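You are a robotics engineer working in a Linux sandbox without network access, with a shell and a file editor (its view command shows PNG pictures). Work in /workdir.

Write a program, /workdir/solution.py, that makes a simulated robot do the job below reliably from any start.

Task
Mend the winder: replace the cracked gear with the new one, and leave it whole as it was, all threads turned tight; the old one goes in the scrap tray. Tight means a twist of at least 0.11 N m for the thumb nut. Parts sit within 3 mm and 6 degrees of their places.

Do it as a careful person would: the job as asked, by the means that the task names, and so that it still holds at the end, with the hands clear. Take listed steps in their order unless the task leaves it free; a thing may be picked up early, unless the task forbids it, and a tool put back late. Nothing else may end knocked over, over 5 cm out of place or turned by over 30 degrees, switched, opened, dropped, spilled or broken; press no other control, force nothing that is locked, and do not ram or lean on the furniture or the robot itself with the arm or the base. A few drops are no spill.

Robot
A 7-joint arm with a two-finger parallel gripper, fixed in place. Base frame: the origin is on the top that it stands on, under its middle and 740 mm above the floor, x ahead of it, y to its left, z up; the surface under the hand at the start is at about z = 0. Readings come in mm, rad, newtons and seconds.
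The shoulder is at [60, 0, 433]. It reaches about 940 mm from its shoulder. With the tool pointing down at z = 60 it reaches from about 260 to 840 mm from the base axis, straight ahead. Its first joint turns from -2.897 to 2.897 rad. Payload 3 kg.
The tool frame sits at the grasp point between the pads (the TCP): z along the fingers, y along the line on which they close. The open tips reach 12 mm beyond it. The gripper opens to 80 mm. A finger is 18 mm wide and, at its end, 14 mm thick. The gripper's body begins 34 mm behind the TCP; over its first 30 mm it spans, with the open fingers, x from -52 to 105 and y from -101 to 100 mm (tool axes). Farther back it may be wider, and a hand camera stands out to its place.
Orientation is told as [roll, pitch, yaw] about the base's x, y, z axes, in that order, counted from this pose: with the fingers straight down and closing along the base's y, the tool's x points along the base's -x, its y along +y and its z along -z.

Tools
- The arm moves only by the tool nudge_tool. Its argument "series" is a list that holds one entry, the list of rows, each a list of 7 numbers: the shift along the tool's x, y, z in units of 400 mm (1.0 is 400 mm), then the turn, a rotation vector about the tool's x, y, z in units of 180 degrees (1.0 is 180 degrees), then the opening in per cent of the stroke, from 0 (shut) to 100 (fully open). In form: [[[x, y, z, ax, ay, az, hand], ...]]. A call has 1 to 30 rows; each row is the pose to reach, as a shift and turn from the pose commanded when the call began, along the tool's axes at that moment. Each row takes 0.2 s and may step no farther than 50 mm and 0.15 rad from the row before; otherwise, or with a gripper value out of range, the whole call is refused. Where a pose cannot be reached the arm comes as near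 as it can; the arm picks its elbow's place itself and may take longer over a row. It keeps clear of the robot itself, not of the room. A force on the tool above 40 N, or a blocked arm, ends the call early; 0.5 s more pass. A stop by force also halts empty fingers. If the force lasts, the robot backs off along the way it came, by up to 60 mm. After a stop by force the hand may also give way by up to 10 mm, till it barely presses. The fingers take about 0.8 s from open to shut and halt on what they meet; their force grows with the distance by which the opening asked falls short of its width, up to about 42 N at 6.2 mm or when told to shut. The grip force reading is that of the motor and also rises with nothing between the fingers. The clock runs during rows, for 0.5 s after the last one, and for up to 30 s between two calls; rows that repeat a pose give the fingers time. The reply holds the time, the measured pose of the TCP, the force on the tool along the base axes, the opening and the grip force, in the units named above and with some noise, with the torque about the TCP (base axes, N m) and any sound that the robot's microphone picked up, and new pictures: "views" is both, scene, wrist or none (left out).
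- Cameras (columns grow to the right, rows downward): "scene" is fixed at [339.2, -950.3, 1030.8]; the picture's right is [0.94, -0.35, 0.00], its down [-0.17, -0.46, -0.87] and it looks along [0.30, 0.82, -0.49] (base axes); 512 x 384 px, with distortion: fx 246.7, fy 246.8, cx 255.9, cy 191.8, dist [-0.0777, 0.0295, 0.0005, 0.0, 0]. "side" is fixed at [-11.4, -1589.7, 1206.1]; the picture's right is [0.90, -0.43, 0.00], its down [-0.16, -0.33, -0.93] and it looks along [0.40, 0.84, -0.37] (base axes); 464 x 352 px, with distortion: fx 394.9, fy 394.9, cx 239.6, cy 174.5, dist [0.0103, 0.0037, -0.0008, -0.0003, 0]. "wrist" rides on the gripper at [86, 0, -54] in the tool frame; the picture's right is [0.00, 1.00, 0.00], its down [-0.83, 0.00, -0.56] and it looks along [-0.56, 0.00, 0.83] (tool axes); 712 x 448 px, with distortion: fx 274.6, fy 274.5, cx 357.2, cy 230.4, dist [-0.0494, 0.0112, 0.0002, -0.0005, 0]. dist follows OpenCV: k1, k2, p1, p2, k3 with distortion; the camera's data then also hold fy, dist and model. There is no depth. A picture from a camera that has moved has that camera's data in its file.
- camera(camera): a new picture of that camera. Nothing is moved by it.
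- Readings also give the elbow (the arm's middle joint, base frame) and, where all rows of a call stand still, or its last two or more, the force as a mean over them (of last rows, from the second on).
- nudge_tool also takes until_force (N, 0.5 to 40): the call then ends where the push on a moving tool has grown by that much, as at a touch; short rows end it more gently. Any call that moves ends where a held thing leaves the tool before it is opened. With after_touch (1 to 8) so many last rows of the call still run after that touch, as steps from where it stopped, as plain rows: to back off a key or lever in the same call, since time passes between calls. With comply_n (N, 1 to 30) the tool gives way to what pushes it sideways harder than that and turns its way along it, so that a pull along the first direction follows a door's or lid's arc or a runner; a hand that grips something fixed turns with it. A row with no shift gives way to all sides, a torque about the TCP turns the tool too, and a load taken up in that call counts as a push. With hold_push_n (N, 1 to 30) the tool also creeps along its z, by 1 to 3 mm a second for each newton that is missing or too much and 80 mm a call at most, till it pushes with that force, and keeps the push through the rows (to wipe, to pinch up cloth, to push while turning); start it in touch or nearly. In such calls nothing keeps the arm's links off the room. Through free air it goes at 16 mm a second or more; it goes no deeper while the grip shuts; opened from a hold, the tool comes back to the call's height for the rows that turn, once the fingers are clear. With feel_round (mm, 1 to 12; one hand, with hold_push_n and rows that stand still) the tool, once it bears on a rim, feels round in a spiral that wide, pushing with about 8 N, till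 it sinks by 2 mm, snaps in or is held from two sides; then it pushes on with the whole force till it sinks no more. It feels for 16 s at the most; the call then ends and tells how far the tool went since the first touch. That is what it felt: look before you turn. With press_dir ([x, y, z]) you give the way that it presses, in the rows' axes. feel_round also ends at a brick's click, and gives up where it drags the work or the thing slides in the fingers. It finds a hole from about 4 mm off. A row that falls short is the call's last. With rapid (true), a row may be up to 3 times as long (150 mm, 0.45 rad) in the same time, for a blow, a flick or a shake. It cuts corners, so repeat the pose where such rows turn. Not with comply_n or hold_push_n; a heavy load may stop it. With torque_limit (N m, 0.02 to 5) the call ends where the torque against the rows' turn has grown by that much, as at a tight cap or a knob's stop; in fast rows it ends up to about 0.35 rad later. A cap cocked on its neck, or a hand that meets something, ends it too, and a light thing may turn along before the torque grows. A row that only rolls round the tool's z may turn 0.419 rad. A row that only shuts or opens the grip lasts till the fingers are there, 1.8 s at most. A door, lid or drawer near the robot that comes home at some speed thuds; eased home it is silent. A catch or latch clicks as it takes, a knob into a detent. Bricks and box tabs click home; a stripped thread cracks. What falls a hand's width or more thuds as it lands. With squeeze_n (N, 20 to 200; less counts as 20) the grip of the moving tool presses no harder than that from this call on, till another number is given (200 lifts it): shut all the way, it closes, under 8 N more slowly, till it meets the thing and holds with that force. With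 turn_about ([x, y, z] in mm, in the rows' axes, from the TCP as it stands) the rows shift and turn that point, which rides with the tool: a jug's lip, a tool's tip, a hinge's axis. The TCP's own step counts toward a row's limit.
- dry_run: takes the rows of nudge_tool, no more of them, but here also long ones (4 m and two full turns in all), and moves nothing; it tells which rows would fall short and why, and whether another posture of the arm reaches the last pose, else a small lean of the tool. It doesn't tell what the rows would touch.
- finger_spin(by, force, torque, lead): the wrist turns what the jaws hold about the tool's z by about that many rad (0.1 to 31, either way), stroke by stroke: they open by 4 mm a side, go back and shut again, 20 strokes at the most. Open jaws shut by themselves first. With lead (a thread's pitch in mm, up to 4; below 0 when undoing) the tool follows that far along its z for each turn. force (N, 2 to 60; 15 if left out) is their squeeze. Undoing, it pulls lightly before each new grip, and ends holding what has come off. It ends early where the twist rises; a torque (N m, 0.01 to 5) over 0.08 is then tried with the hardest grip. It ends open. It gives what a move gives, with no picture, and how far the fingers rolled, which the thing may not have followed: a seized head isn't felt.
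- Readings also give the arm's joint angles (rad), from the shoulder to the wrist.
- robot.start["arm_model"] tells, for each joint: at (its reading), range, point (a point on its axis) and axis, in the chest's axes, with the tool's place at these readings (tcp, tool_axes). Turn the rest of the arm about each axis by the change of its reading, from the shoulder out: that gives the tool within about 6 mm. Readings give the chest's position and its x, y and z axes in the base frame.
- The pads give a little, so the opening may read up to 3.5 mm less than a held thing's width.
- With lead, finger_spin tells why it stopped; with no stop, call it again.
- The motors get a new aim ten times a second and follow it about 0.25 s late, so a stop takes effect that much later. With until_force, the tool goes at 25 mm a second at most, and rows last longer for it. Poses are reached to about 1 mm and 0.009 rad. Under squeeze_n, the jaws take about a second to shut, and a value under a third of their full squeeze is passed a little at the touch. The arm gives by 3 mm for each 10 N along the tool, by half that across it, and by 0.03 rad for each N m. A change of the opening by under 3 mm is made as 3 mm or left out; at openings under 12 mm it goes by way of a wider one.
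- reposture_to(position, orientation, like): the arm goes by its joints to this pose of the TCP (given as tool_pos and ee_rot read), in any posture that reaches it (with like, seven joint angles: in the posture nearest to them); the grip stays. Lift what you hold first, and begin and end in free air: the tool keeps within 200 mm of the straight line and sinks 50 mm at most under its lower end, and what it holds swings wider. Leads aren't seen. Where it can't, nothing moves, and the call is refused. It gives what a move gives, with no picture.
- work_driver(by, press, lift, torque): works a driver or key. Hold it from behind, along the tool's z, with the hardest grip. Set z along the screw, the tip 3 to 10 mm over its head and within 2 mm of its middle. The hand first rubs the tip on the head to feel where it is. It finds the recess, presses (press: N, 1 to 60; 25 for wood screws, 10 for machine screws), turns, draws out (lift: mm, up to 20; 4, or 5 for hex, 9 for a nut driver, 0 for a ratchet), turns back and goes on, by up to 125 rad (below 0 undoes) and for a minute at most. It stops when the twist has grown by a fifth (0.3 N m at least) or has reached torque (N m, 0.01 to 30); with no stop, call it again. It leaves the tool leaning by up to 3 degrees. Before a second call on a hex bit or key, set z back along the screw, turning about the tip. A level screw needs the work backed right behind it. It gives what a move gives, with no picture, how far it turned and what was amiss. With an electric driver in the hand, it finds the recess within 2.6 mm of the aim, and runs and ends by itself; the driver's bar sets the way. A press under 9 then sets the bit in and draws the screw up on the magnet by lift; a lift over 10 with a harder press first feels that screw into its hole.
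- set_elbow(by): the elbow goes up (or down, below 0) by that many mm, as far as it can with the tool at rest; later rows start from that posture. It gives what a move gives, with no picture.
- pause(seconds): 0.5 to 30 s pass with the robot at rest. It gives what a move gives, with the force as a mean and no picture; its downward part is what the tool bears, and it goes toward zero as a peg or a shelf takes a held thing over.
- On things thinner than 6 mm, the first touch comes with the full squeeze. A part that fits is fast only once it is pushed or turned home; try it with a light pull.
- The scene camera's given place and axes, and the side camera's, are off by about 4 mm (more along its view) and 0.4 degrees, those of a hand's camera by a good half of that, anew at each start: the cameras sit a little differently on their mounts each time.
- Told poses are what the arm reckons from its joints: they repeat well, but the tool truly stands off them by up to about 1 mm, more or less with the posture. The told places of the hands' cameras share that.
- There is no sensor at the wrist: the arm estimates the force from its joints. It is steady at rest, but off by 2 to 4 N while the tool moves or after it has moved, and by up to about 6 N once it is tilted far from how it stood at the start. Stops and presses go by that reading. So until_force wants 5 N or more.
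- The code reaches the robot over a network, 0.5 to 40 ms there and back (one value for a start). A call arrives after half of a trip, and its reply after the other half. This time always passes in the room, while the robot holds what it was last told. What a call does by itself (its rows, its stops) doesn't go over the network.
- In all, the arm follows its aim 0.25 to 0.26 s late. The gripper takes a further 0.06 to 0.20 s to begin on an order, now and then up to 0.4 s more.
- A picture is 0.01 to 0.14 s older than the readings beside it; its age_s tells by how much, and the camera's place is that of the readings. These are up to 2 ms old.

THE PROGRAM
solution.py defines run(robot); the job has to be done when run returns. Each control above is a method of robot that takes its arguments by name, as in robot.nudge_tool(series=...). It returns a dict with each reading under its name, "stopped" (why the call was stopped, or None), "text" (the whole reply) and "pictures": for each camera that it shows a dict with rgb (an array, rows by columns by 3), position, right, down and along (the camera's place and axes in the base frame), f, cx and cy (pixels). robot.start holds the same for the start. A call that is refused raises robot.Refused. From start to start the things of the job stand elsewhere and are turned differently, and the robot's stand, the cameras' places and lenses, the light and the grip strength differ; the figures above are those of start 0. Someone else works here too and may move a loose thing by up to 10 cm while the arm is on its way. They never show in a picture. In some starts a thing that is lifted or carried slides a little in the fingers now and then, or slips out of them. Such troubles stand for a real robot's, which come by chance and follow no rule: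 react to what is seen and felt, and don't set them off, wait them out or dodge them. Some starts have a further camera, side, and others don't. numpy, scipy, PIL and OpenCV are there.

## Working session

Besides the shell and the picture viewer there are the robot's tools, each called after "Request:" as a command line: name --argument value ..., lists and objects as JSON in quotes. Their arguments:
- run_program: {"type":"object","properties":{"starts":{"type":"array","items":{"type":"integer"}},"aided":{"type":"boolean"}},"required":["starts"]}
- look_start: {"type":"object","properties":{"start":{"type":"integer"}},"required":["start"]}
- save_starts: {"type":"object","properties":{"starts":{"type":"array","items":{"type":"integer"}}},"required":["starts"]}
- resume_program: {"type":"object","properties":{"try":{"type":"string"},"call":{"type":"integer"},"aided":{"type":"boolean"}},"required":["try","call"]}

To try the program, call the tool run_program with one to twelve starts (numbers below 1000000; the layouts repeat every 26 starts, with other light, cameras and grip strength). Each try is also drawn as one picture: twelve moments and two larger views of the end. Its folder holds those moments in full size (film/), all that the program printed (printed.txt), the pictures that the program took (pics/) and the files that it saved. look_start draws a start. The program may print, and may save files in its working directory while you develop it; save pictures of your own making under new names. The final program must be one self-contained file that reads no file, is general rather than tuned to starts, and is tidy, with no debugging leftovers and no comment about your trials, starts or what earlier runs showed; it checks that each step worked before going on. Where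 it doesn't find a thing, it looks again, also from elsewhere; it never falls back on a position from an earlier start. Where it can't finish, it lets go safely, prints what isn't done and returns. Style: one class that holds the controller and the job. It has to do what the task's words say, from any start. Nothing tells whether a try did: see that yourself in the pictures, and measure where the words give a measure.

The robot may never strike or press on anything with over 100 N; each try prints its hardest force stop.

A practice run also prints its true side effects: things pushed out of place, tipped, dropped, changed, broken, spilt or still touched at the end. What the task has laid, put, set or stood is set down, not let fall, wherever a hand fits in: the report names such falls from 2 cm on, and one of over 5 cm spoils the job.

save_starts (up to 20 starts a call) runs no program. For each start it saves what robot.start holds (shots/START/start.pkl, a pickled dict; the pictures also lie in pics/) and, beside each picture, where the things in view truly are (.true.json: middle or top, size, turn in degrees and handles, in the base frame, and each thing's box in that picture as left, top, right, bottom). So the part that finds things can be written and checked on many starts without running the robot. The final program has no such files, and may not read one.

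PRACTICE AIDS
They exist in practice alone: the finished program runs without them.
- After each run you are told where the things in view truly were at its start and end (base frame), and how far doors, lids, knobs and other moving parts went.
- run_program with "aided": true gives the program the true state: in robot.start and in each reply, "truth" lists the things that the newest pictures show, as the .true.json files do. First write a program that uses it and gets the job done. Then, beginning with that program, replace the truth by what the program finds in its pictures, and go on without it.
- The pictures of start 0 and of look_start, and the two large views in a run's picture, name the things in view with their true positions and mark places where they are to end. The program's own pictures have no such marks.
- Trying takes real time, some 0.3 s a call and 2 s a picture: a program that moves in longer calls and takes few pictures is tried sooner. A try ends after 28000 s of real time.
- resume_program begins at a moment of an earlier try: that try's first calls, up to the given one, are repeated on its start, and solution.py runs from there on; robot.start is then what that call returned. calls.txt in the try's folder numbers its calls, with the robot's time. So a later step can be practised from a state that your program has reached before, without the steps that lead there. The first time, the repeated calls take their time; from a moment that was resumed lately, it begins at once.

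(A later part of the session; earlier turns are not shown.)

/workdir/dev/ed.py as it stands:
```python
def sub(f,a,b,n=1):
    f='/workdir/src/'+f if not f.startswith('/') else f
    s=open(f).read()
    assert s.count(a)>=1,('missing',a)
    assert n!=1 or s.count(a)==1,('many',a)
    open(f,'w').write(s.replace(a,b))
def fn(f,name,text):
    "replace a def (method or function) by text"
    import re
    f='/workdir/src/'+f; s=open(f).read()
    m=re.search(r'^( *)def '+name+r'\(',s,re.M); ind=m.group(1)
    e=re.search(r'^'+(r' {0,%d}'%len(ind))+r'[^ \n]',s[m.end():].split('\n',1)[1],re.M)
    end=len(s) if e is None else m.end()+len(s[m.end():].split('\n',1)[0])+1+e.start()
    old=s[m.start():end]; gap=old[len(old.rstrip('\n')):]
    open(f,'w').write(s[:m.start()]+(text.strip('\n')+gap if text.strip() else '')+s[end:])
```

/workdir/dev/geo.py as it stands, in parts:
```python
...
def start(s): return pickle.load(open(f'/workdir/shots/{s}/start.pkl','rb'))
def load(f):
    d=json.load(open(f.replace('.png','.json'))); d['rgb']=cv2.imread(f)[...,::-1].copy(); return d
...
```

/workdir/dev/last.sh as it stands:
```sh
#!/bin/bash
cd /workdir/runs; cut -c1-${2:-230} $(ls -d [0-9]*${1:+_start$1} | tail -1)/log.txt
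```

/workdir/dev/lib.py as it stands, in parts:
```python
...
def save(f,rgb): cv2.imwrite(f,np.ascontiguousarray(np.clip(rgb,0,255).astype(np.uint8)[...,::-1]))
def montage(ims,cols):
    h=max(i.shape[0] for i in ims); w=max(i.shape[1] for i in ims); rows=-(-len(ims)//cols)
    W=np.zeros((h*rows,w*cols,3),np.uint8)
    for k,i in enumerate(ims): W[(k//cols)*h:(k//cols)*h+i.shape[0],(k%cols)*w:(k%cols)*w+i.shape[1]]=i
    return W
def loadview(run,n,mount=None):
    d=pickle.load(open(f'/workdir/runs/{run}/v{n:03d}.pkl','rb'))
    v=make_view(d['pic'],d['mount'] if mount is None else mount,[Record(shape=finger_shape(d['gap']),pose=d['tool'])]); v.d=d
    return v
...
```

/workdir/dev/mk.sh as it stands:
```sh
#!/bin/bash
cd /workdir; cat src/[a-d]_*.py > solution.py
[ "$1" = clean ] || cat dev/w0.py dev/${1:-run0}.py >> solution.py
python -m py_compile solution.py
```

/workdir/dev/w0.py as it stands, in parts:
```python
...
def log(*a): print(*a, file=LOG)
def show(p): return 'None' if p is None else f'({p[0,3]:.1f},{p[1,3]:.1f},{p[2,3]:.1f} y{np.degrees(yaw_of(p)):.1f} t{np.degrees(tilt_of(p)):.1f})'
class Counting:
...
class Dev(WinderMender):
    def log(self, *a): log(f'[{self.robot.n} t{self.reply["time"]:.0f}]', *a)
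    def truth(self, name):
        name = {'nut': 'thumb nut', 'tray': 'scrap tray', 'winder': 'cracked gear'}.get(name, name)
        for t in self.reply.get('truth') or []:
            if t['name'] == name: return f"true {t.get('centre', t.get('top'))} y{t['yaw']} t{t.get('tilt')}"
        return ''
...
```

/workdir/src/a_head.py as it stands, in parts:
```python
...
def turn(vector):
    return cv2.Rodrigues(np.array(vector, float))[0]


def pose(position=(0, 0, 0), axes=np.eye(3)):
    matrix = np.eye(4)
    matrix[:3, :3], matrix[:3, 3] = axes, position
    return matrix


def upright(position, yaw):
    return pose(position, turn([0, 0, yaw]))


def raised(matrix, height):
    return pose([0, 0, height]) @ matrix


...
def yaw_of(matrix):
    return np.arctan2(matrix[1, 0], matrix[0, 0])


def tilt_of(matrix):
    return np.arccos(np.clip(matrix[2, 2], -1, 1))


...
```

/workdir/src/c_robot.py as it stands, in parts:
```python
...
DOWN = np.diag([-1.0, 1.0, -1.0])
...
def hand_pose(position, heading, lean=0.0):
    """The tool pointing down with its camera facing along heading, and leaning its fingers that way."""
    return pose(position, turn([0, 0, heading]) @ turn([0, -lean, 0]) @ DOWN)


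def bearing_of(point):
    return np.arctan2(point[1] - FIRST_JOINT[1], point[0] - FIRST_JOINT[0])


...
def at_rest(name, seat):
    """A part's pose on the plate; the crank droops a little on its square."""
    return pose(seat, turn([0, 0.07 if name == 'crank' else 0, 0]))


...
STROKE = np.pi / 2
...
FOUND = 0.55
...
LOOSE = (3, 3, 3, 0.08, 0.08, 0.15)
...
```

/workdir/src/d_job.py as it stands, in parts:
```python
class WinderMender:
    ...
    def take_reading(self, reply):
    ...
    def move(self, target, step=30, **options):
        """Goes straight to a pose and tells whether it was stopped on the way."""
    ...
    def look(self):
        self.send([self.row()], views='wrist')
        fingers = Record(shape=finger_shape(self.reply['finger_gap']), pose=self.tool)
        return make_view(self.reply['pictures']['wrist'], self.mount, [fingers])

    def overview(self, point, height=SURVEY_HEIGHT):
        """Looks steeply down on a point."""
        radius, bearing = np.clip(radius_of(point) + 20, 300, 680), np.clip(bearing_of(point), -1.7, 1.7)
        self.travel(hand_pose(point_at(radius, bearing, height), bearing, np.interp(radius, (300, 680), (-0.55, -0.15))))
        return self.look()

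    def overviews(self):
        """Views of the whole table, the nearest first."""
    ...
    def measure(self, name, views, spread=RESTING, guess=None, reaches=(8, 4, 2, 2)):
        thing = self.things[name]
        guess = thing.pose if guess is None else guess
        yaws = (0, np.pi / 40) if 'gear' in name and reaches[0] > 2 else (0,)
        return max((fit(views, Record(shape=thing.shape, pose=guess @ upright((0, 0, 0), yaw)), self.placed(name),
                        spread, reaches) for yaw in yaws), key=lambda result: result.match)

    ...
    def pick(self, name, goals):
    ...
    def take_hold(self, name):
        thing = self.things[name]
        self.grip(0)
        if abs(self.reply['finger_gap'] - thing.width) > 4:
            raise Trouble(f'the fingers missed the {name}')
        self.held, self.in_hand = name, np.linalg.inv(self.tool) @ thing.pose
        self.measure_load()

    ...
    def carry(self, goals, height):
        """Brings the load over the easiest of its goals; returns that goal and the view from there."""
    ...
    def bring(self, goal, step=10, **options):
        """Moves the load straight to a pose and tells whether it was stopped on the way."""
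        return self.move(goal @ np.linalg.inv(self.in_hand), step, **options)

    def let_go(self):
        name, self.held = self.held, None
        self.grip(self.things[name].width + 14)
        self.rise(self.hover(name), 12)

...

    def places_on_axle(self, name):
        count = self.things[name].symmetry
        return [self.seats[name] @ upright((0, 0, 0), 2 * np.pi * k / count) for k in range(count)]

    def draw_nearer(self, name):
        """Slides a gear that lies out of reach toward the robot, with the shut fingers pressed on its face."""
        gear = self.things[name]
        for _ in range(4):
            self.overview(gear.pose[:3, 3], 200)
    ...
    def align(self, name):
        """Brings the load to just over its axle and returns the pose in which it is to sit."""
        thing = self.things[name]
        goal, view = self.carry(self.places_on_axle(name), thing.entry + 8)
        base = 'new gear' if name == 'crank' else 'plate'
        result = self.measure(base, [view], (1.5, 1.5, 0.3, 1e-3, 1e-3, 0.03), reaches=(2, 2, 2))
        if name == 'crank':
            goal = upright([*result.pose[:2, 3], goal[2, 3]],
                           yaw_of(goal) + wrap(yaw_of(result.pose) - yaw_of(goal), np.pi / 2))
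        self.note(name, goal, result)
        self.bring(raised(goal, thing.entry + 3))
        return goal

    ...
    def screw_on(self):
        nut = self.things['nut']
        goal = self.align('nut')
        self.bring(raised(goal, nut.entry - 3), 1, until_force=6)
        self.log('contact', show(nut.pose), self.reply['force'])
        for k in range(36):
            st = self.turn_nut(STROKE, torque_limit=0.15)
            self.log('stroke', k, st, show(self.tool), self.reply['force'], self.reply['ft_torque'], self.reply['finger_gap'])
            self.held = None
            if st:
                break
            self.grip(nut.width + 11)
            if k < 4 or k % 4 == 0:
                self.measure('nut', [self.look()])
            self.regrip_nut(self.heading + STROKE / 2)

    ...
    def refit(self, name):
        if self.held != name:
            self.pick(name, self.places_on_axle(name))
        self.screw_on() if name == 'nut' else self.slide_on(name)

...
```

```bash
cd /workdir; dev/last.sh 0 330
```

```text
[335 t463]   grasp crank [572.     0.21  34.97  -0.     0.     0.18]
[338 t468]   measure crank v338 0.78 (578.0,100.5,0.1 y22.3 t0.1) moved [ 0.21 -0.13  0.14] true [596.0, 108.0, 23.0] y23.0 t0
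[341 t472]   measure crank v341 0.92 (577.9,100.6,-0.1 y22.5 t0.1) moved [-0.06  0.06 -0.21] true [596.0, 108.0, 23.0] y23.0 t0
[343 t474]   measure crank v343 0.88 (578.6,100.5,0.3 y22.0 t0.3) moved [ 0.64 -0.1   0.24] true [596.0, 107.0, 24.0] y22.0 t0
[349 t480]   measure crank v349 0.91 (547.5,252.2,83.4 y45.0 t0.5) moved [-0.59 -0.42  0.41] true [561.0, 266.0, 106.0] y45.0 t0
[349 t480]   measure new gear v349 0.96 (548.4,251.8,20.4 y44.8 t0.1) moved [-0.12  0.04 -0.24] true [548.0, 251.0, 43.0] y-45.0 t0
[349 t480]   note crank (548.4,251.8,56.0 y44.8 t0.0) (548.4,251.8,20.4 y44.8 t0.1)
[351 t485]   let go crank (548.7,252.2,54.9 y45.0 t0.4) [-2.2, -0.3, 2.9] [-0.09, 0.02, 0.13] [0.426, 0.737, 0.068, 1.979, -0.096, 0.435, -0.222]
[354 t488]   measure crank v354 0.45 (549.4,253.9,56.6 y45.1 t0.0) moved [0.98 2.16 0.58] true [568.0, 271.0, 74.0] y45.0 t25
[357 t491]   seek crank v354 0.00 None true [568.0, 271.0, 74.0] y45.0 t25
[361 t495]   seek crank v361 0.00 None true [568.0, 271.0, 74.0] y45.0 t25
[365 t499]   seek crank v365 0.00 None true [568.0, 271.0, 74.0] y45.0 t25
[368 t502]   seek crank v368 0.00 None true [568.0, 271.0, 74.0] y45.0 t25
[371 t506]   seek crank v371 0.00 None true [568.0, 271.0, 74.0] y45.0 t25
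[374 t511]   seek crank v374 0.00 None true [568.0, 271.0, 74.0] y45.0 t25
[377 t515]   seek crank v377 0.00 None true [568.0, 271.0, 74.0] y45.0 t25
[380 t519]   seek crank v380 0.00 None true [568.0, 271.0, 74.0] y45.0 t25
[383 t525]   seek crank v383 0.00 None true [568.0, 271.0, 74.0] y45.0 t25
[386 t532]   seek crank v386 0.31 (534.8,315.7,-0.0 y-14.2 t0.0) true [568.0, 271.0, 74.0] y45.0 t25
[390 t540]   seek crank v390 0.28 (638.7,260.2,-0.0 y145.9 t0.0) true [568.0, 271.0, 74.0] y45.0 t25
[393 t544]   seek crank v393 0.00 None true [568.0, 271.0, 74.0] y45.0 t25
[393 t544] TROUBLE the crank was not found
```

```bash
cd /workdir; cat > /tmp/a.py <<'E'
exec(open('/workdir/dev/lib.py').read())
ims=[cv2.resize(loadview(r,n).rgb[130:448,180:540],None,fx=2,fy=2,interpolation=cv2.INTER_CUBIC) for r,n in (('019_start0',349),('019_start0',354),('018_start0',200),('019_start0',361))]
save('dev/a.png',montage(ims,2))
E
python /tmp/a.py; ls runs/019_start0/film
```

```text
00_0s.png
01_28s.png
02_58s.png
03_81s.png
04_105s.png
05_139s.png
06_184s.png
07_230s.png
08_285s.png
09_353s.png
10_461s.png
11_545s.png
```

View /workdir/dev/a.png

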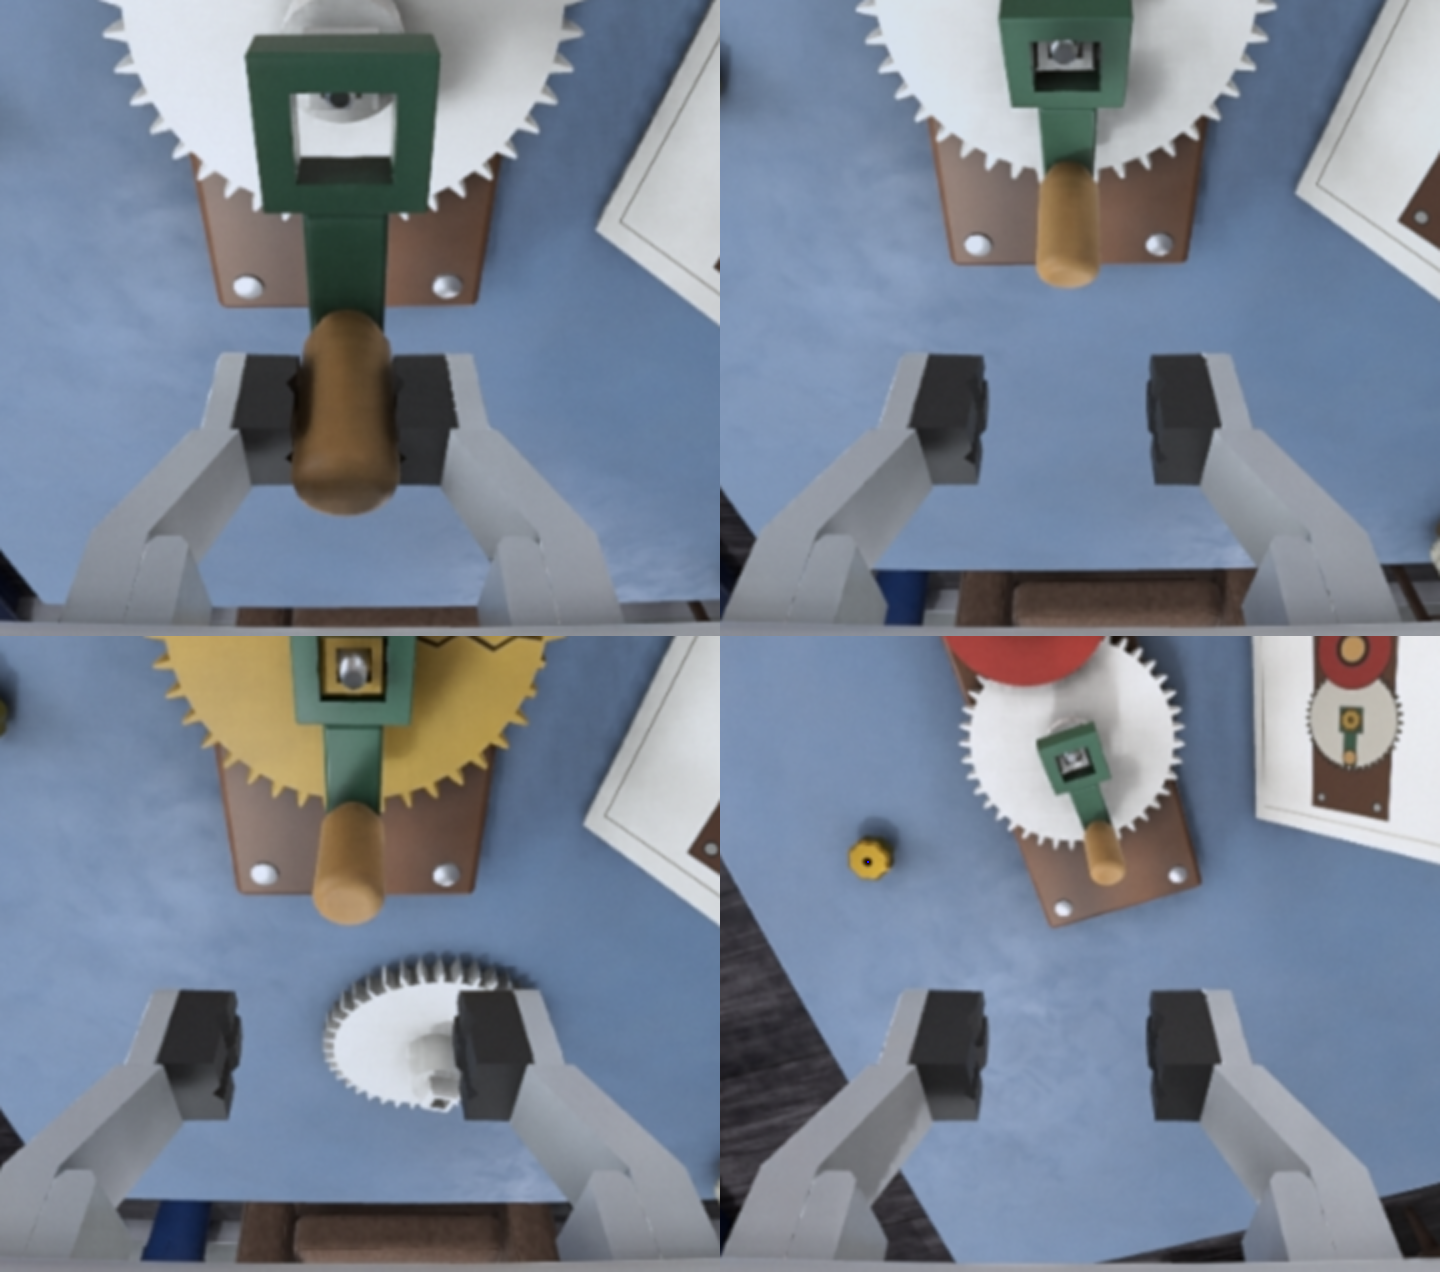

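View /workdir/runs/019_start0/film.png

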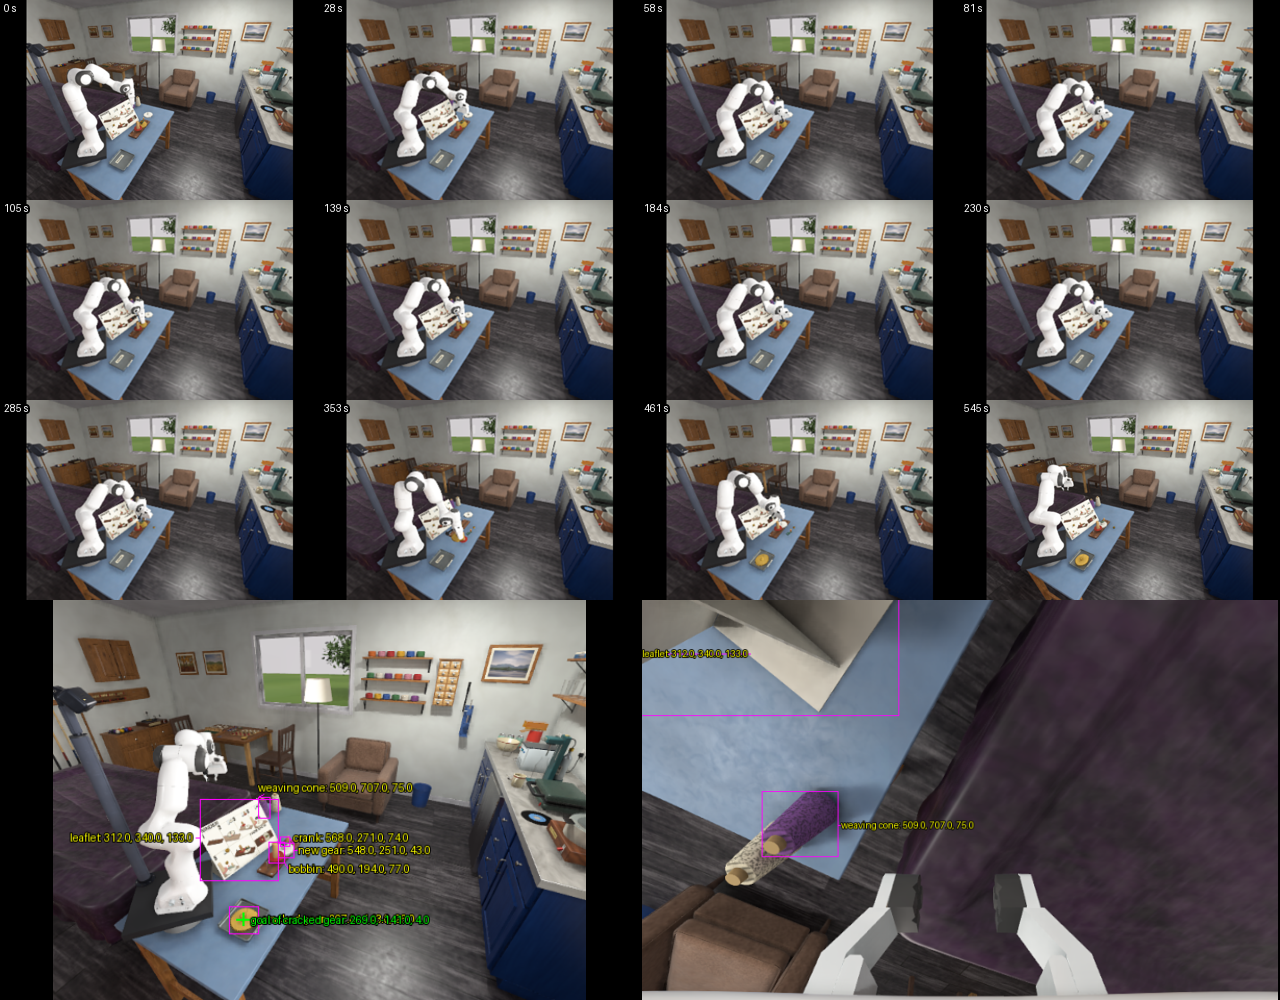

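```bash
cd /workdir; cat >> dev/w0.py <<'E'
def force_state(robot, f, n=0):
    m = Dev(Counting(robot, n)); d = pickle.load(open('/workdir/runs/' + f, 'rb'))
    m.__dict__.update(d['state'])
    for k, p in d['poses'].items(): m.things[k].pose = p
    m.take_reading(robot.start); m.opening = robot.start['finger_gap']
    return m
E
cat > dev/x1.py <<'E'
def run(robot):
    m = force_state(robot, '018_start0/state7.pkl', 354)
    m.things['crank'].pose = m.seats['crank']
    try:
        m.refit('nut')
    except Trouble as e:
        m.log('TROUBLE', e)
    m.look()
    m.log(m.truth('crank'), m.truth('nut'))
E
cat > /tmp/e.py <<'E'
exec(open('/workdir/dev/ed.py').read())
sub('d_job.py','''        self.log('contact', show(nut.pose), self.reply['force'])
''','''        self.look()
        self.log('contact', show(nut.pose), self.reply['force'], self.truth('crank'), self.truth('nut'))
''')
sub('d_job.py','''        count = self.things[name].symmetry
        return [self.seats[name] @ upright((0, 0, 0), 2 * np.pi * k / count) for k in range(count)]''','''        count = self.things[name].symmetry
        return [self.seats[name] @ upright((0, 0, 0), 2 * np.pi * k / count) for k in range(count)]''')
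sub('d_job.py','''        goal, view = self.carry(self.places_on_axle(name), thing.entry + 8)
''','''        goals = self.places_on_axle(name)
        if name == 'nut':
            goals = [goals[0] @ upright((0, 0, 0), self.heading + STROKE / 2 - yaw_of(goals[0] @ np.linalg.inv(self.in_hand) @ DOWN))]
        goal, view = self.carry(goals, thing.entry + 8)
''')
E
python /tmp/e.py; dev/mk.sh x1
```

```text
(no output)
```

Request:
resume_program --try "019_start0" --call 354 --aided true

```text
start 0: the program crashed; ended at 500 s after 11 calls; force stops 0; side effects: yw nut is still touched; picture: runs/020_start0/film.png
truly, at the start (base frame, mm): new gear middle [681.0, 446.0, 22.0], turned -62.0 degrees; bobbin middle [491.0, 194.0, 77.0], turned 45.0 degrees; crank middle [563.0, 266.0, 78.0], turned 45.0 degrees; thumb nut middle [548.0, 251.0, 76.0], turned 45.0 degrees; cracked gear middle [548.0, 251.0, 43.0], turned 45.0 degrees; scrap tray top [269.0, -141.0, 4.0], turned 45.0 degrees; leaflet middle [312.0, 340.0, 133.0], turned 34.0 degrees
truly, at the end (base frame, mm): new gear middle [548.0, 251.0, 43.0], turned -45.0 degrees; bobbin middle [490.0, 194.0, 77.0], turned 43.0 degrees; crank middle [568.0, 271.0, 74.0], turned 45.0 degrees; thumb nut middle [674.0, 171.0, 24.0], turned -23.0 degrees; cracked gear middle [267.0, -143.0, 26.0], turned -23.0 degrees; scrap tray top [269.0, -141.0, 4.0], turned 45.0 degrees; leaflet middle [312.0, 340.0, 133.0], turned 34.0 degrees
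Traceback (most recent call last):
  File "solution.py", line 1171, in run
    m.refit('nut')
    ~~~~~~~^^^^^^^
  File "solution.py", line 1088, in refit
    self.screw_on() if name == 'nut' else self.slide_on(name)
    ~~~~~~~~~~~~~^^
  File "solution.py", line 1054, in screw_on
    goal = self.align('nut')
  File "solution.py", line 977, in align
    goals = [goals[0] @ upright((0, 0, 0), self.heading + STROKE / 2 - yaw_of(goals[0] @ np.linalg.inv(self.in_hand) @ DOWN))]
                                                                              ~~~~~~~~~~~~~~~~~~~~~~~~~~~~~~~~~~~~~~~^~~~~~
ValueError: matmul: Input operand 1 has a mismatch in its core dimension 0, with gufunc signature (n?,k),(k,m?)->(n?,m?) (size 3 is different from 4)
```

```bash
cd /workdir; dev/last.sh 0 330
```

```text
[356 t490]   grasp nut [638.59   0.27  17.88  -0.     0.     0.1 ]
[359 t493]   measure nut v359 0.86 (674.5,171.9,0.3 y22.1 t0.0) moved [-0.51  0.13  0.38] true [674.0, 172.0, 9.0] y-23.0 t0
[362 t496]   measure nut v362 0.91 (674.9,172.0,0.1 y22.5 t0.1) moved [ 0.34  0.11 -0.21] true [674.0, 172.0, 9.0] y-23.0 t0
[364 t498]   measure nut v364 0.86 (675.1,171.3,-0.0 y23.0 t1.2) moved [ 0.26 -0.73 -0.09] true [674.0, 171.0, 9.0] y-23.0 t1
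```

```bash
cd /workdir; cat > /tmp/e.py <<'E'
exec(open('/workdir/dev/ed.py').read())
s=open('/workdir/src/d_job.py').read()
a=s.index("        goals = self.places_on_axle(name)\n        if name == 'nut'"); b=s.index("        goal, view = self.carry(goals, thing.entry + 8)\n")
s=s[:a]+s[b:].replace("self.carry(goals, thing.entry + 8)","self.carry(self.places_on_axle(name), thing.entry + 8)")
open('/workdir/src/d_job.py','w').write(s)
fn('d_job.py','places_on_axle','''
    def places_on_axle(self, name):
        """Poses for a part on the winder; the held nut's is the one from which a stroke begins."""
        thing, seat = self.things[name], self.seats[name]
        if name == self.held == 'nut':
            return [upright(seat[:3, 3], yaw_of(thing.pose) + self.heading + STROKE / 2 - heading_of(self.tool))]
        return [seat @ upright((0, 0, 0), 2 * np.pi * k / thing.symmetry) for k in range(thing.symmetry)]
''')
sub('c_robot.py','''def bearing_of(point):''','''def heading_of(tool):
    return yaw_of(tool[:3, :3] @ DOWN)


def bearing_of(point):''')
E
python /tmp/e.py; dev/mk.sh x1
```

```text
(no output)
```

Request:
resume_program --try "019_start0" --call 354 --aided true

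```text
start 0: the program ran to its end; ended at 512 s after 21 calls; force stops 0; side effects: yw nut is still touched; picture: runs/021_start0/film.png
truly, at the start (base frame, mm): new gear middle [681.0, 446.0, 22.0], turned -62.0 degrees; bobbin middle [491.0, 194.0, 77.0], turned 45.0 degrees; crank middle [563.0, 266.0, 78.0], turned 45.0 degrees; thumb nut middle [548.0, 251.0, 76.0], turned 45.0 degrees; cracked gear middle [548.0, 251.0, 43.0], turned 45.0 degrees; scrap tray top [269.0, -141.0, 4.0], turned 45.0 degrees; leaflet middle [312.0, 340.0, 133.0], turned 34.0 degrees
truly, at the end (base frame, mm): new gear middle [548.0, 251.0, 43.0], turned -45.0 degrees; bobbin middle [490.0, 194.0, 77.0], turned 43.0 degrees; crank middle [566.0, 269.0, 76.0], turned 45.0 degrees; thumb nut middle [548.0, 251.0, 81.0], turned -22.0 degrees; cracked gear middle [267.0, -143.0, 26.0], turned -23.0 degrees; scrap tray top [269.0, -141.0, 4.0], turned 45.0 degrees; leaflet middle [312.0, 340.0, 133.0], turned 34.0 degrees
```

```bash
cd /workdir; dev/last.sh 0 330
```

```text
[356 t490]   grasp nut [638.59   0.27  17.88  -0.     0.     0.1 ]
[359 t493]   measure nut v359 0.83 (674.8,172.0,0.3 y22.3 t0.0) moved [-0.29  0.2   0.39] true [674.0, 172.0, 9.0] y-23.0 t0
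[362 t496]   measure nut v362 0.91 (674.8,171.9,0.1 y22.6 t0.0) moved [ 0.04 -0.05 -0.19] true [674.0, 172.0, 9.0] y-23.0 t0
[364 t498]   measure nut v364 0.90 (675.0,171.8,0.0 y22.8 t0.5) moved [ 0.17 -0.11 -0.08] true [675.0, 171.0, 9.0] y-23.0 t0
[370 t505]   measure nut v370 0.85 (548.2,250.8,82.5 y91.5 t0.2) moved [-0.14 -0.78 -0.18] true [547.0, 251.0, 92.0] y46.0 t1
[370 t505]   measure plate v370 0.87 (549.0,252.1,-1.1 y45.1 t0.2) moved [ 0.48  0.51 -0.59] 
[370 t505]   note nut (547.9,251.5,66.7 y91.3 t0.0) (549.0,252.1,-1.1 y45.1 t0.2)
   [372] nudge_tool {'until_force': 6} STOP tool_pos: [548.2, 252.7, 88.8] | force: [-0.2, -0.5, 0.7] | ft_torque: [0.11, -0.11, 0.1] | finger_gap: 25.5 | stopped in row 7: the force on the tool changed by as much as was asked; the commanded pose now lies on the row's line, as far along as the tool got
[373 t509] contact (548.9,252.0,71.8 y91.5 t0.1) [-0.4, -0.4, 0.7] true [566.0, 270.0, 76.0] y45.0 t16 true [548.0, 251.0, 82.0] y68.0 t0
   [374] nudge_tool {'torque_limit': 0.15} STOP tool_pos: [548.6, 252.2, 88.4] | force: [0.6, -0.9, 0.0] | ft_torque: [0.09, -0.03, 0.23] | finger_gap: 25.5 | stopped in row 4: the torque grew by the amount asked; the commanded pose is now the measured one
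[374 t511] stroke 0 True (548.6,252.2,88.4 y179.8 t179.4) [0.6, -0.9, 0.0] [0.09, -0.03, 0.23] 25.5
[375 t512] true [566.0, 269.0, 76.0] y45.0 t16 true [548.0, 251.0, 81.0] y-22.0 t0
```

```bash
cd /workdir; cat > dev/x1.py <<'E'
def run(robot):
    m = force_state(robot, '018_start0/state7.pkl', 349)
    v = pickle.load(open('/workdir/runs/019_start0/v349.pkl', 'rb'))
    c = m.things['crank']; c.pose = v['poses']['crank']; m.held = 'crank'; m.in_hand = np.linalg.inv(m.tool) @ c.pose; m.opening = 0
    first = True
    for du, dz, tilt in [(0, 0.3, 0), (1, 0.3, 0), (0, 0.5, 0.06), (0.6, 1.0, 0.04), (-0.6, 0.3, 0), (0, 1.5, 0), (0, -1, 0)]:
        if not first:
            m.pick('crank', m.places_on_axle('crank'))
        first = False
        goal = m.align('crank')
        m.bring(raised(goal, 2), 1.5, until_force=7)
        m.bring(goal @ pose([du, 0, dz], turn([0, tilt, 0])), 1)
        m.look(); m.log('BEFORE', du, dz, tilt, m.truth('crank'), m.reply['force'])
        m.let_go(); c.pose = goal @ at_rest('crank', [0, 0, 0])
        r = m.measure('crank', [m.look()], LOOSE)
        m.log('AFTER', du, dz, tilt, m.truth('crank'))
        if r.match < FOUND or tilt_of(r.pose) > 0.2: break
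        c.pose = r.pose
E
dev/mk.sh x1
```

```text
(no output)
```

Request:
resume_program --try "019_start0" --call 349 --aided true

```text
start 0: the program crashed; ended at 479 s after 2 calls; force stops 0; side effects: none; picture: runs/022_start0/film.png
truly, at the start (base frame, mm): new gear middle [681.0, 446.0, 22.0], turned -62.0 degrees; bobbin middle [491.0, 194.0, 77.0], turned 45.0 degrees; crank middle [563.0, 266.0, 78.0], turned 45.0 degrees; thumb nut middle [548.0, 251.0, 76.0], turned 45.0 degrees; cracked gear middle [548.0, 251.0, 43.0], turned 45.0 degrees; scrap tray top [269.0, -141.0, 4.0], turned 45.0 degrees; leaflet middle [312.0, 340.0, 133.0], turned 34.0 degrees
truly, at the end (base frame, mm): new gear middle [548.0, 251.0, 43.0], turned -45.0 degrees; bobbin middle [490.0, 194.0, 77.0], turned 43.0 degrees; crank middle [604.0, 138.0, 23.0], turned 33.0 degrees; thumb nut middle [674.0, 172.0, 9.0], turned -23.0 degrees; cracked gear middle [267.0, -143.0, 26.0], turned -23.0 degrees; scrap tray top [269.0, -141.0, 4.0], turned 45.0 degrees; leaflet middle [312.0, 340.0, 133.0], turned 34.0 degrees
Traceback (most recent call last):
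  File "solution.py", line 1180, in run
    goal = m.align('crank')
  File "solution.py", line 982, in align
    goal, view = self.carry(self.places_on_axle(name), thing.entry + 8)
                 ~~~~~~~~~~^^^^^^^^^^^^^^^^^^^^^^^^^^^^^^^^^^^^^^^^^^^^
  File "solution.py", line 882, in carry
    self.travel(raised(goal @ to_tool, height))
    ~~~~~~~~~~~^^^^^^^^^^^^^^^^^^^^^^^^^^^^^^^^
  File "solution.py", line 624, in travel
    stopped = path[0, 2] > start[2] + 1 and self.rise(path[0, 2] - start[2])
                                            ~~~~~~~~~^^^^^^^^^^^^^^^^^^^^^^^
  File "solution.py", line 609, in rise
    return self.move(raised(self.tool, height), step, **options)
           ~~~~~~~~~^^^^^^^^^^^^^^^^^^^^^^^^^^^^^^^^^^^^^^^^^^^^
  File "solution.py", line 604, in move
    return self.follow([pose(self.tool[:3, 3] + share * (target[:3, 3] - self.tool[:3, 3]),
           ~~~~~~~~~~~^^^^^^^^^^^^^^^^^^^^^^^^^^^^^^^^^^^^^^^^^^^^^^^^^^^^^^^^^^^^^^^^^^^^^
  File "solution.py", line 595, in follow
    if self.send([self.row(back @ target) for target in poses[first:first + 20]], **options):
       ~~~~~~~~~^^^^^^^^^^^^^^^^^^^^^^^^^^^^^^^^^^^^^^^^^^^^^^^^^^^^^^^^^^^^^^^^^^^^^^^^^^^^
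  File "solution.py", line 589, in send
    self.take_reading(self.robot.nudge_tool(series=[rows], **options))
    ~~~~~~~~~~~~~~~~~^^^^^^^^^^^^^^^^^^^^^^^^^^^^^^^^^^^^^^^^^^^^^^^^^
  File "solution.py", line 580, in take_reading
    raise Trouble(f'the {name} slipped out of the fingers')
<run_path>.Trouble: the crank slipped out of the fingers
```

```bash
cd /workdir; dev/last.sh 0 230
```

```text
(no output)
```

```bash
cd /workdir; sed -n 330,360p runs/019_start0/calls.txt; tail -5 runs/022_start0/calls.txt; tail -25 runs/021_start0/calls.txt | head -8; grep -c dry runs/018_start0/calls.txt; sed -n 330,336p runs/018_start0/calls.txt
```

```text
330 457.9 s nudge_tool
331 459.4 s nudge_tool
332 461.2 s nudge_tool
333 461.9 s nudge_tool
334 463.1 s nudge_tool
335 463.1 s dry_run
336 465.6 s nudge_tool
337 467.1 s nudge_tool
338 467.8 s nudge_tool
339 468.8 s nudge_tool
340 470.7 s nudge_tool
341 471.5 s nudge_tool
342 472.9 s nudge_tool
343 473.6 s nudge_tool
344 475.0 s nudge_tool
345 475.0 s dry_run
346 475.8 s nudge_tool
347 478.5 s nudge_tool
348 479.2 s nudge_tool
349 479.9 s nudge_tool
350 480.8 s nudge_tool
351 484.7 s nudge_tool
352 486.2 s nudge_tool
353 487.8 s nudge_tool
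354 488.5 s nudge_tool
355 489.5 s nudge_tool
356 490.4 s nudge_tool
357 491.1 s nudge_tool
358 492.0 s nudge_tool
359 493.3 s nudge_tool
360 494.1 s nudge_tool
347 477.0 s nudge_tool
348 477.7 s nudge_tool
349 478.4 s nudge_tool
350 478.5 s dry_run
351 479.3 s nudge_tool
351 484.7 s nudge_tool
352 486.2 s nudge_tool
353 487.8 s nudge_tool
354 488.5 s nudge_tool
355 489.7 s nudge_tool
356 489.7 s dry_run
357 491.3 s nudge_tool
358 492.2 s nudge_tool
14
330 457.9 s nudge_tool
331 459.4 s nudge_tool
332 461.2 s nudge_tool
333 461.9 s nudge_tool
334 463.1 s nudge_tool
335 463.1 s dry_run
336 465.0 s nudge_tool
```

```bash
cd /workdir; cat > dev/x1.py <<'E'
def run(robot):
    m = force_state(robot, '018_start0/state7.pkl', 333)
    c = m.things['crank']
    for du, dz, tilt in [(0, 0.3, 0), (1, 0.3, 0), (0, 0.5, 0.06), (0.6, 1.0, 0.04), (-0.6, 0.3, 0), (0, 1.5, 0), (0, -1, 0)]:
        m.pick('crank', m.places_on_axle('crank'))
        goal = m.align('crank')
        m.bring(raised(goal, 2), 1.5, until_force=7)
        m.bring(goal @ pose([du, 0, dz], turn([0, tilt, 0])), 1)
        m.look(); m.log('BEFORE', du, dz, tilt, m.truth('crank'), m.reply['force'])
        m.let_go(); c.pose = goal @ at_rest('crank', [0, 0, 0])
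        r = m.measure('crank', [m.look()], LOOSE)
        m.log('AFTER', du, dz, tilt, m.truth('crank'))
        if r.match < FOUND or tilt_of(r.pose) > 0.2: break
        c.pose = r.pose
E
dev/mk.sh x1
```

```text
(no output)
```

Request:
resume_program --try "018_start0" --call 333 --aided true

```text
start 0: the program ran to its end; ended at 488 s after 23 calls; force stops 0; side effects: none; picture: runs/023_start0/film.png
truly, at the start (base frame, mm): new gear middle [681.0, 446.0, 22.0], turned -62.0 degrees; bobbin middle [491.0, 194.0, 77.0], turned 45.0 degrees; crank middle [563.0, 266.0, 78.0], turned 45.0 degrees; thumb nut middle [548.0, 251.0, 76.0], turned 45.0 degrees; cracked gear middle [548.0, 251.0, 43.0], turned 45.0 degrees; scrap tray top [269.0, -141.0, 4.0], turned 45.0 degrees; leaflet middle [312.0, 340.0, 133.0], turned 34.0 degrees
truly, at the end (base frame, mm): new gear middle [548.0, 251.0, 43.0], turned -46.0 degrees; bobbin middle [490.0, 194.0, 77.0], turned 43.0 degrees; crank middle [565.0, 267.0, 77.0], turned 45.0 degrees; thumb nut middle [674.0, 172.0, 9.0], turned -23.0 degrees; cracked gear middle [267.0, -143.0, 26.0], turned -23.0 degrees; scrap tray top [269.0, -141.0, 4.0], turned 45.0 degrees; leaflet middle [312.0, 340.0, 133.0], turned 34.0 degrees; weaving cone middle [509.0, 707.0, 75.0], turned 45.0 degrees
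```

```bash
cd /workdir; dev/last.sh 0 230
```

```text
[335 t463]   grasp crank [572.     0.21  34.97  -0.     0.     0.18]
[338 t466]   measure crank v338 0.80 (577.9,100.7,0.1 y22.3 t0.1) moved [0.14 0.09 0.05] true [596.0, 108.0, 23.0] y23.0 t0
[341 t470]   measure crank v341 0.93 (578.0,100.6,-0.1 y22.5 t0.1) moved [ 0.1  -0.08 -0.11] true [596.0, 108.0, 23.0] y23.0 t0
[343 t472]   measure crank v343 0.89 (578.3,100.4,-0.3 y21.2 t0.4) moved [ 0.23 -0.24 -0.22] true [596.0, 107.0, 23.0] y21.0 t0
[349 t478]   measure crank v349 0.93 (548.0,251.0,83.4 y45.0 t0.4) moved [-0.19 -0.46  0.6 ] true [562.0, 265.0, 106.0] y45.0 t0
[349 t478]   measure new gear v349 0.97 (548.6,251.4,20.4 y44.9 t0.1) moved [ 0.05 -0.37 -0.24] true [548.0, 251.0, 43.0] y-45.0 t0
[349 t478]   note crank (548.6,251.4,56.0 y44.9 t0.0) (548.6,251.4,20.4 y44.9 t0.1)
[353 t484] BEFORE 0 0.3 0 true [562.0, 265.0, 79.0] y45.0 t0 [0.9, -0.4, 0.0]
[353 t484]   let go crank (548.4,251.2,55.9 y44.6 t0.3) [0.9, -0.4, 0.0] [0.05, 0.12, 0.17] [0.428, 0.73, 0.065, 1.988, -0.103, 0.429, -0.23]
[356 t488]   measure crank v356 0.81 (548.0,251.4,58.5 y44.6 t11.9) moved [-0.56 -0.04  2.51] true [565.0, 267.0, 77.0] y45.0 t11
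[356 t488] AFTER 0 0.3 0 true [565.0, 267.0, 77.0] y45.0 t11
```

```bash
cd /workdir; cat > dev/x1.py <<'E'
def run(robot):
    m = force_state(robot, '018_start0/state7.pkl', 333)
    c = m.things['crank']
    m.pick('crank', m.places_on_axle('crank'))
    goal = m.align('crank')
    m.bring(raised(goal, 2), 1.5, until_force=7)
    for du, dz, tilt in [(1.5, 0.3, 0), (1.5, 0.8, 0.05), (2.5, 0.3, 0), (0.6, 1.0, 0.07), (0, 0.3, 0), (1.5, 0.3, 0), (1.5, 1.2, 0.07), (-0.6, 0.3, 0), (1, -1, 0)]:
        m.bring(goal @ pose([du, 0, dz], turn([0, tilt, 0])), 1)
        m.look(); m.log('BEFORE', du, dz, tilt, m.truth('crank'), m.reply['force'])
        m.let_go()
        v = m.look()
        r = max((m.measure('crank', [v], LOOSE, goal @ pose([14.5, 0, 0], turn([0, t, 0])) @ pose([-14.5, 0, 0])) for t in (0.07, 0.25, 0.43)), key=lambda r: r.match)
        m.log('AFTER', du, dz, tilt, m.truth('crank'))
        if r.match < FOUND: break
        c.pose = r.pose
        m.move(c.pose @ hand_pose(c.grasp, 0) @ pose([0, 0, -20]), 10)
        m.move(c.pose @ hand_pose(c.grasp, 0), 4, until_force=8)
        c.pose = m.measure('crank', [m.look()], LOOSE).pose
        m.take_hold('crank')
        m.bring(raised(goal, 2), 1.5)
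E
dev/mk.sh x1
```

```text
(no output)
```

Request:
resume_program --try "018_start0" --call 333 --aided true

```text
start 0: the program ran to its end; ended at 612 s after 117 calls; force stops 0; side effects: yw crank is still touched; picture: runs/024_start0/film.png
truly, at the start (base frame, mm): new gear middle [681.0, 446.0, 22.0], turned -62.0 degrees; bobbin middle [491.0, 194.0, 77.0], turned 45.0 degrees; crank middle [563.0, 266.0, 78.0], turned 45.0 degrees; thumb nut middle [548.0, 251.0, 76.0], turned 45.0 degrees; cracked gear middle [548.0, 251.0, 43.0], turned 45.0 degrees; scrap tray top [269.0, -141.0, 4.0], turned 45.0 degrees; leaflet middle [312.0, 340.0, 133.0], turned 34.0 degrees
truly, at the end (base frame, mm): new gear middle [548.0, 251.0, 43.0], turned -45.0 degrees; bobbin middle [490.0, 194.0, 77.0], turned 45.0 degrees; crank middle [562.0, 266.0, 81.0], turned 45.0 degrees; thumb nut middle [674.0, 172.0, 9.0], turned -23.0 degrees; cracked gear middle [267.0, -143.0, 26.0], turned -23.0 degrees; scrap tray top [269.0, -141.0, 4.0], turned 45.0 degrees; leaflet middle [312.0, 340.0, 133.0], turned 34.0 degrees; weaving cone middle [509.0, 707.0, 75.0], turned 45.0 degrees
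```

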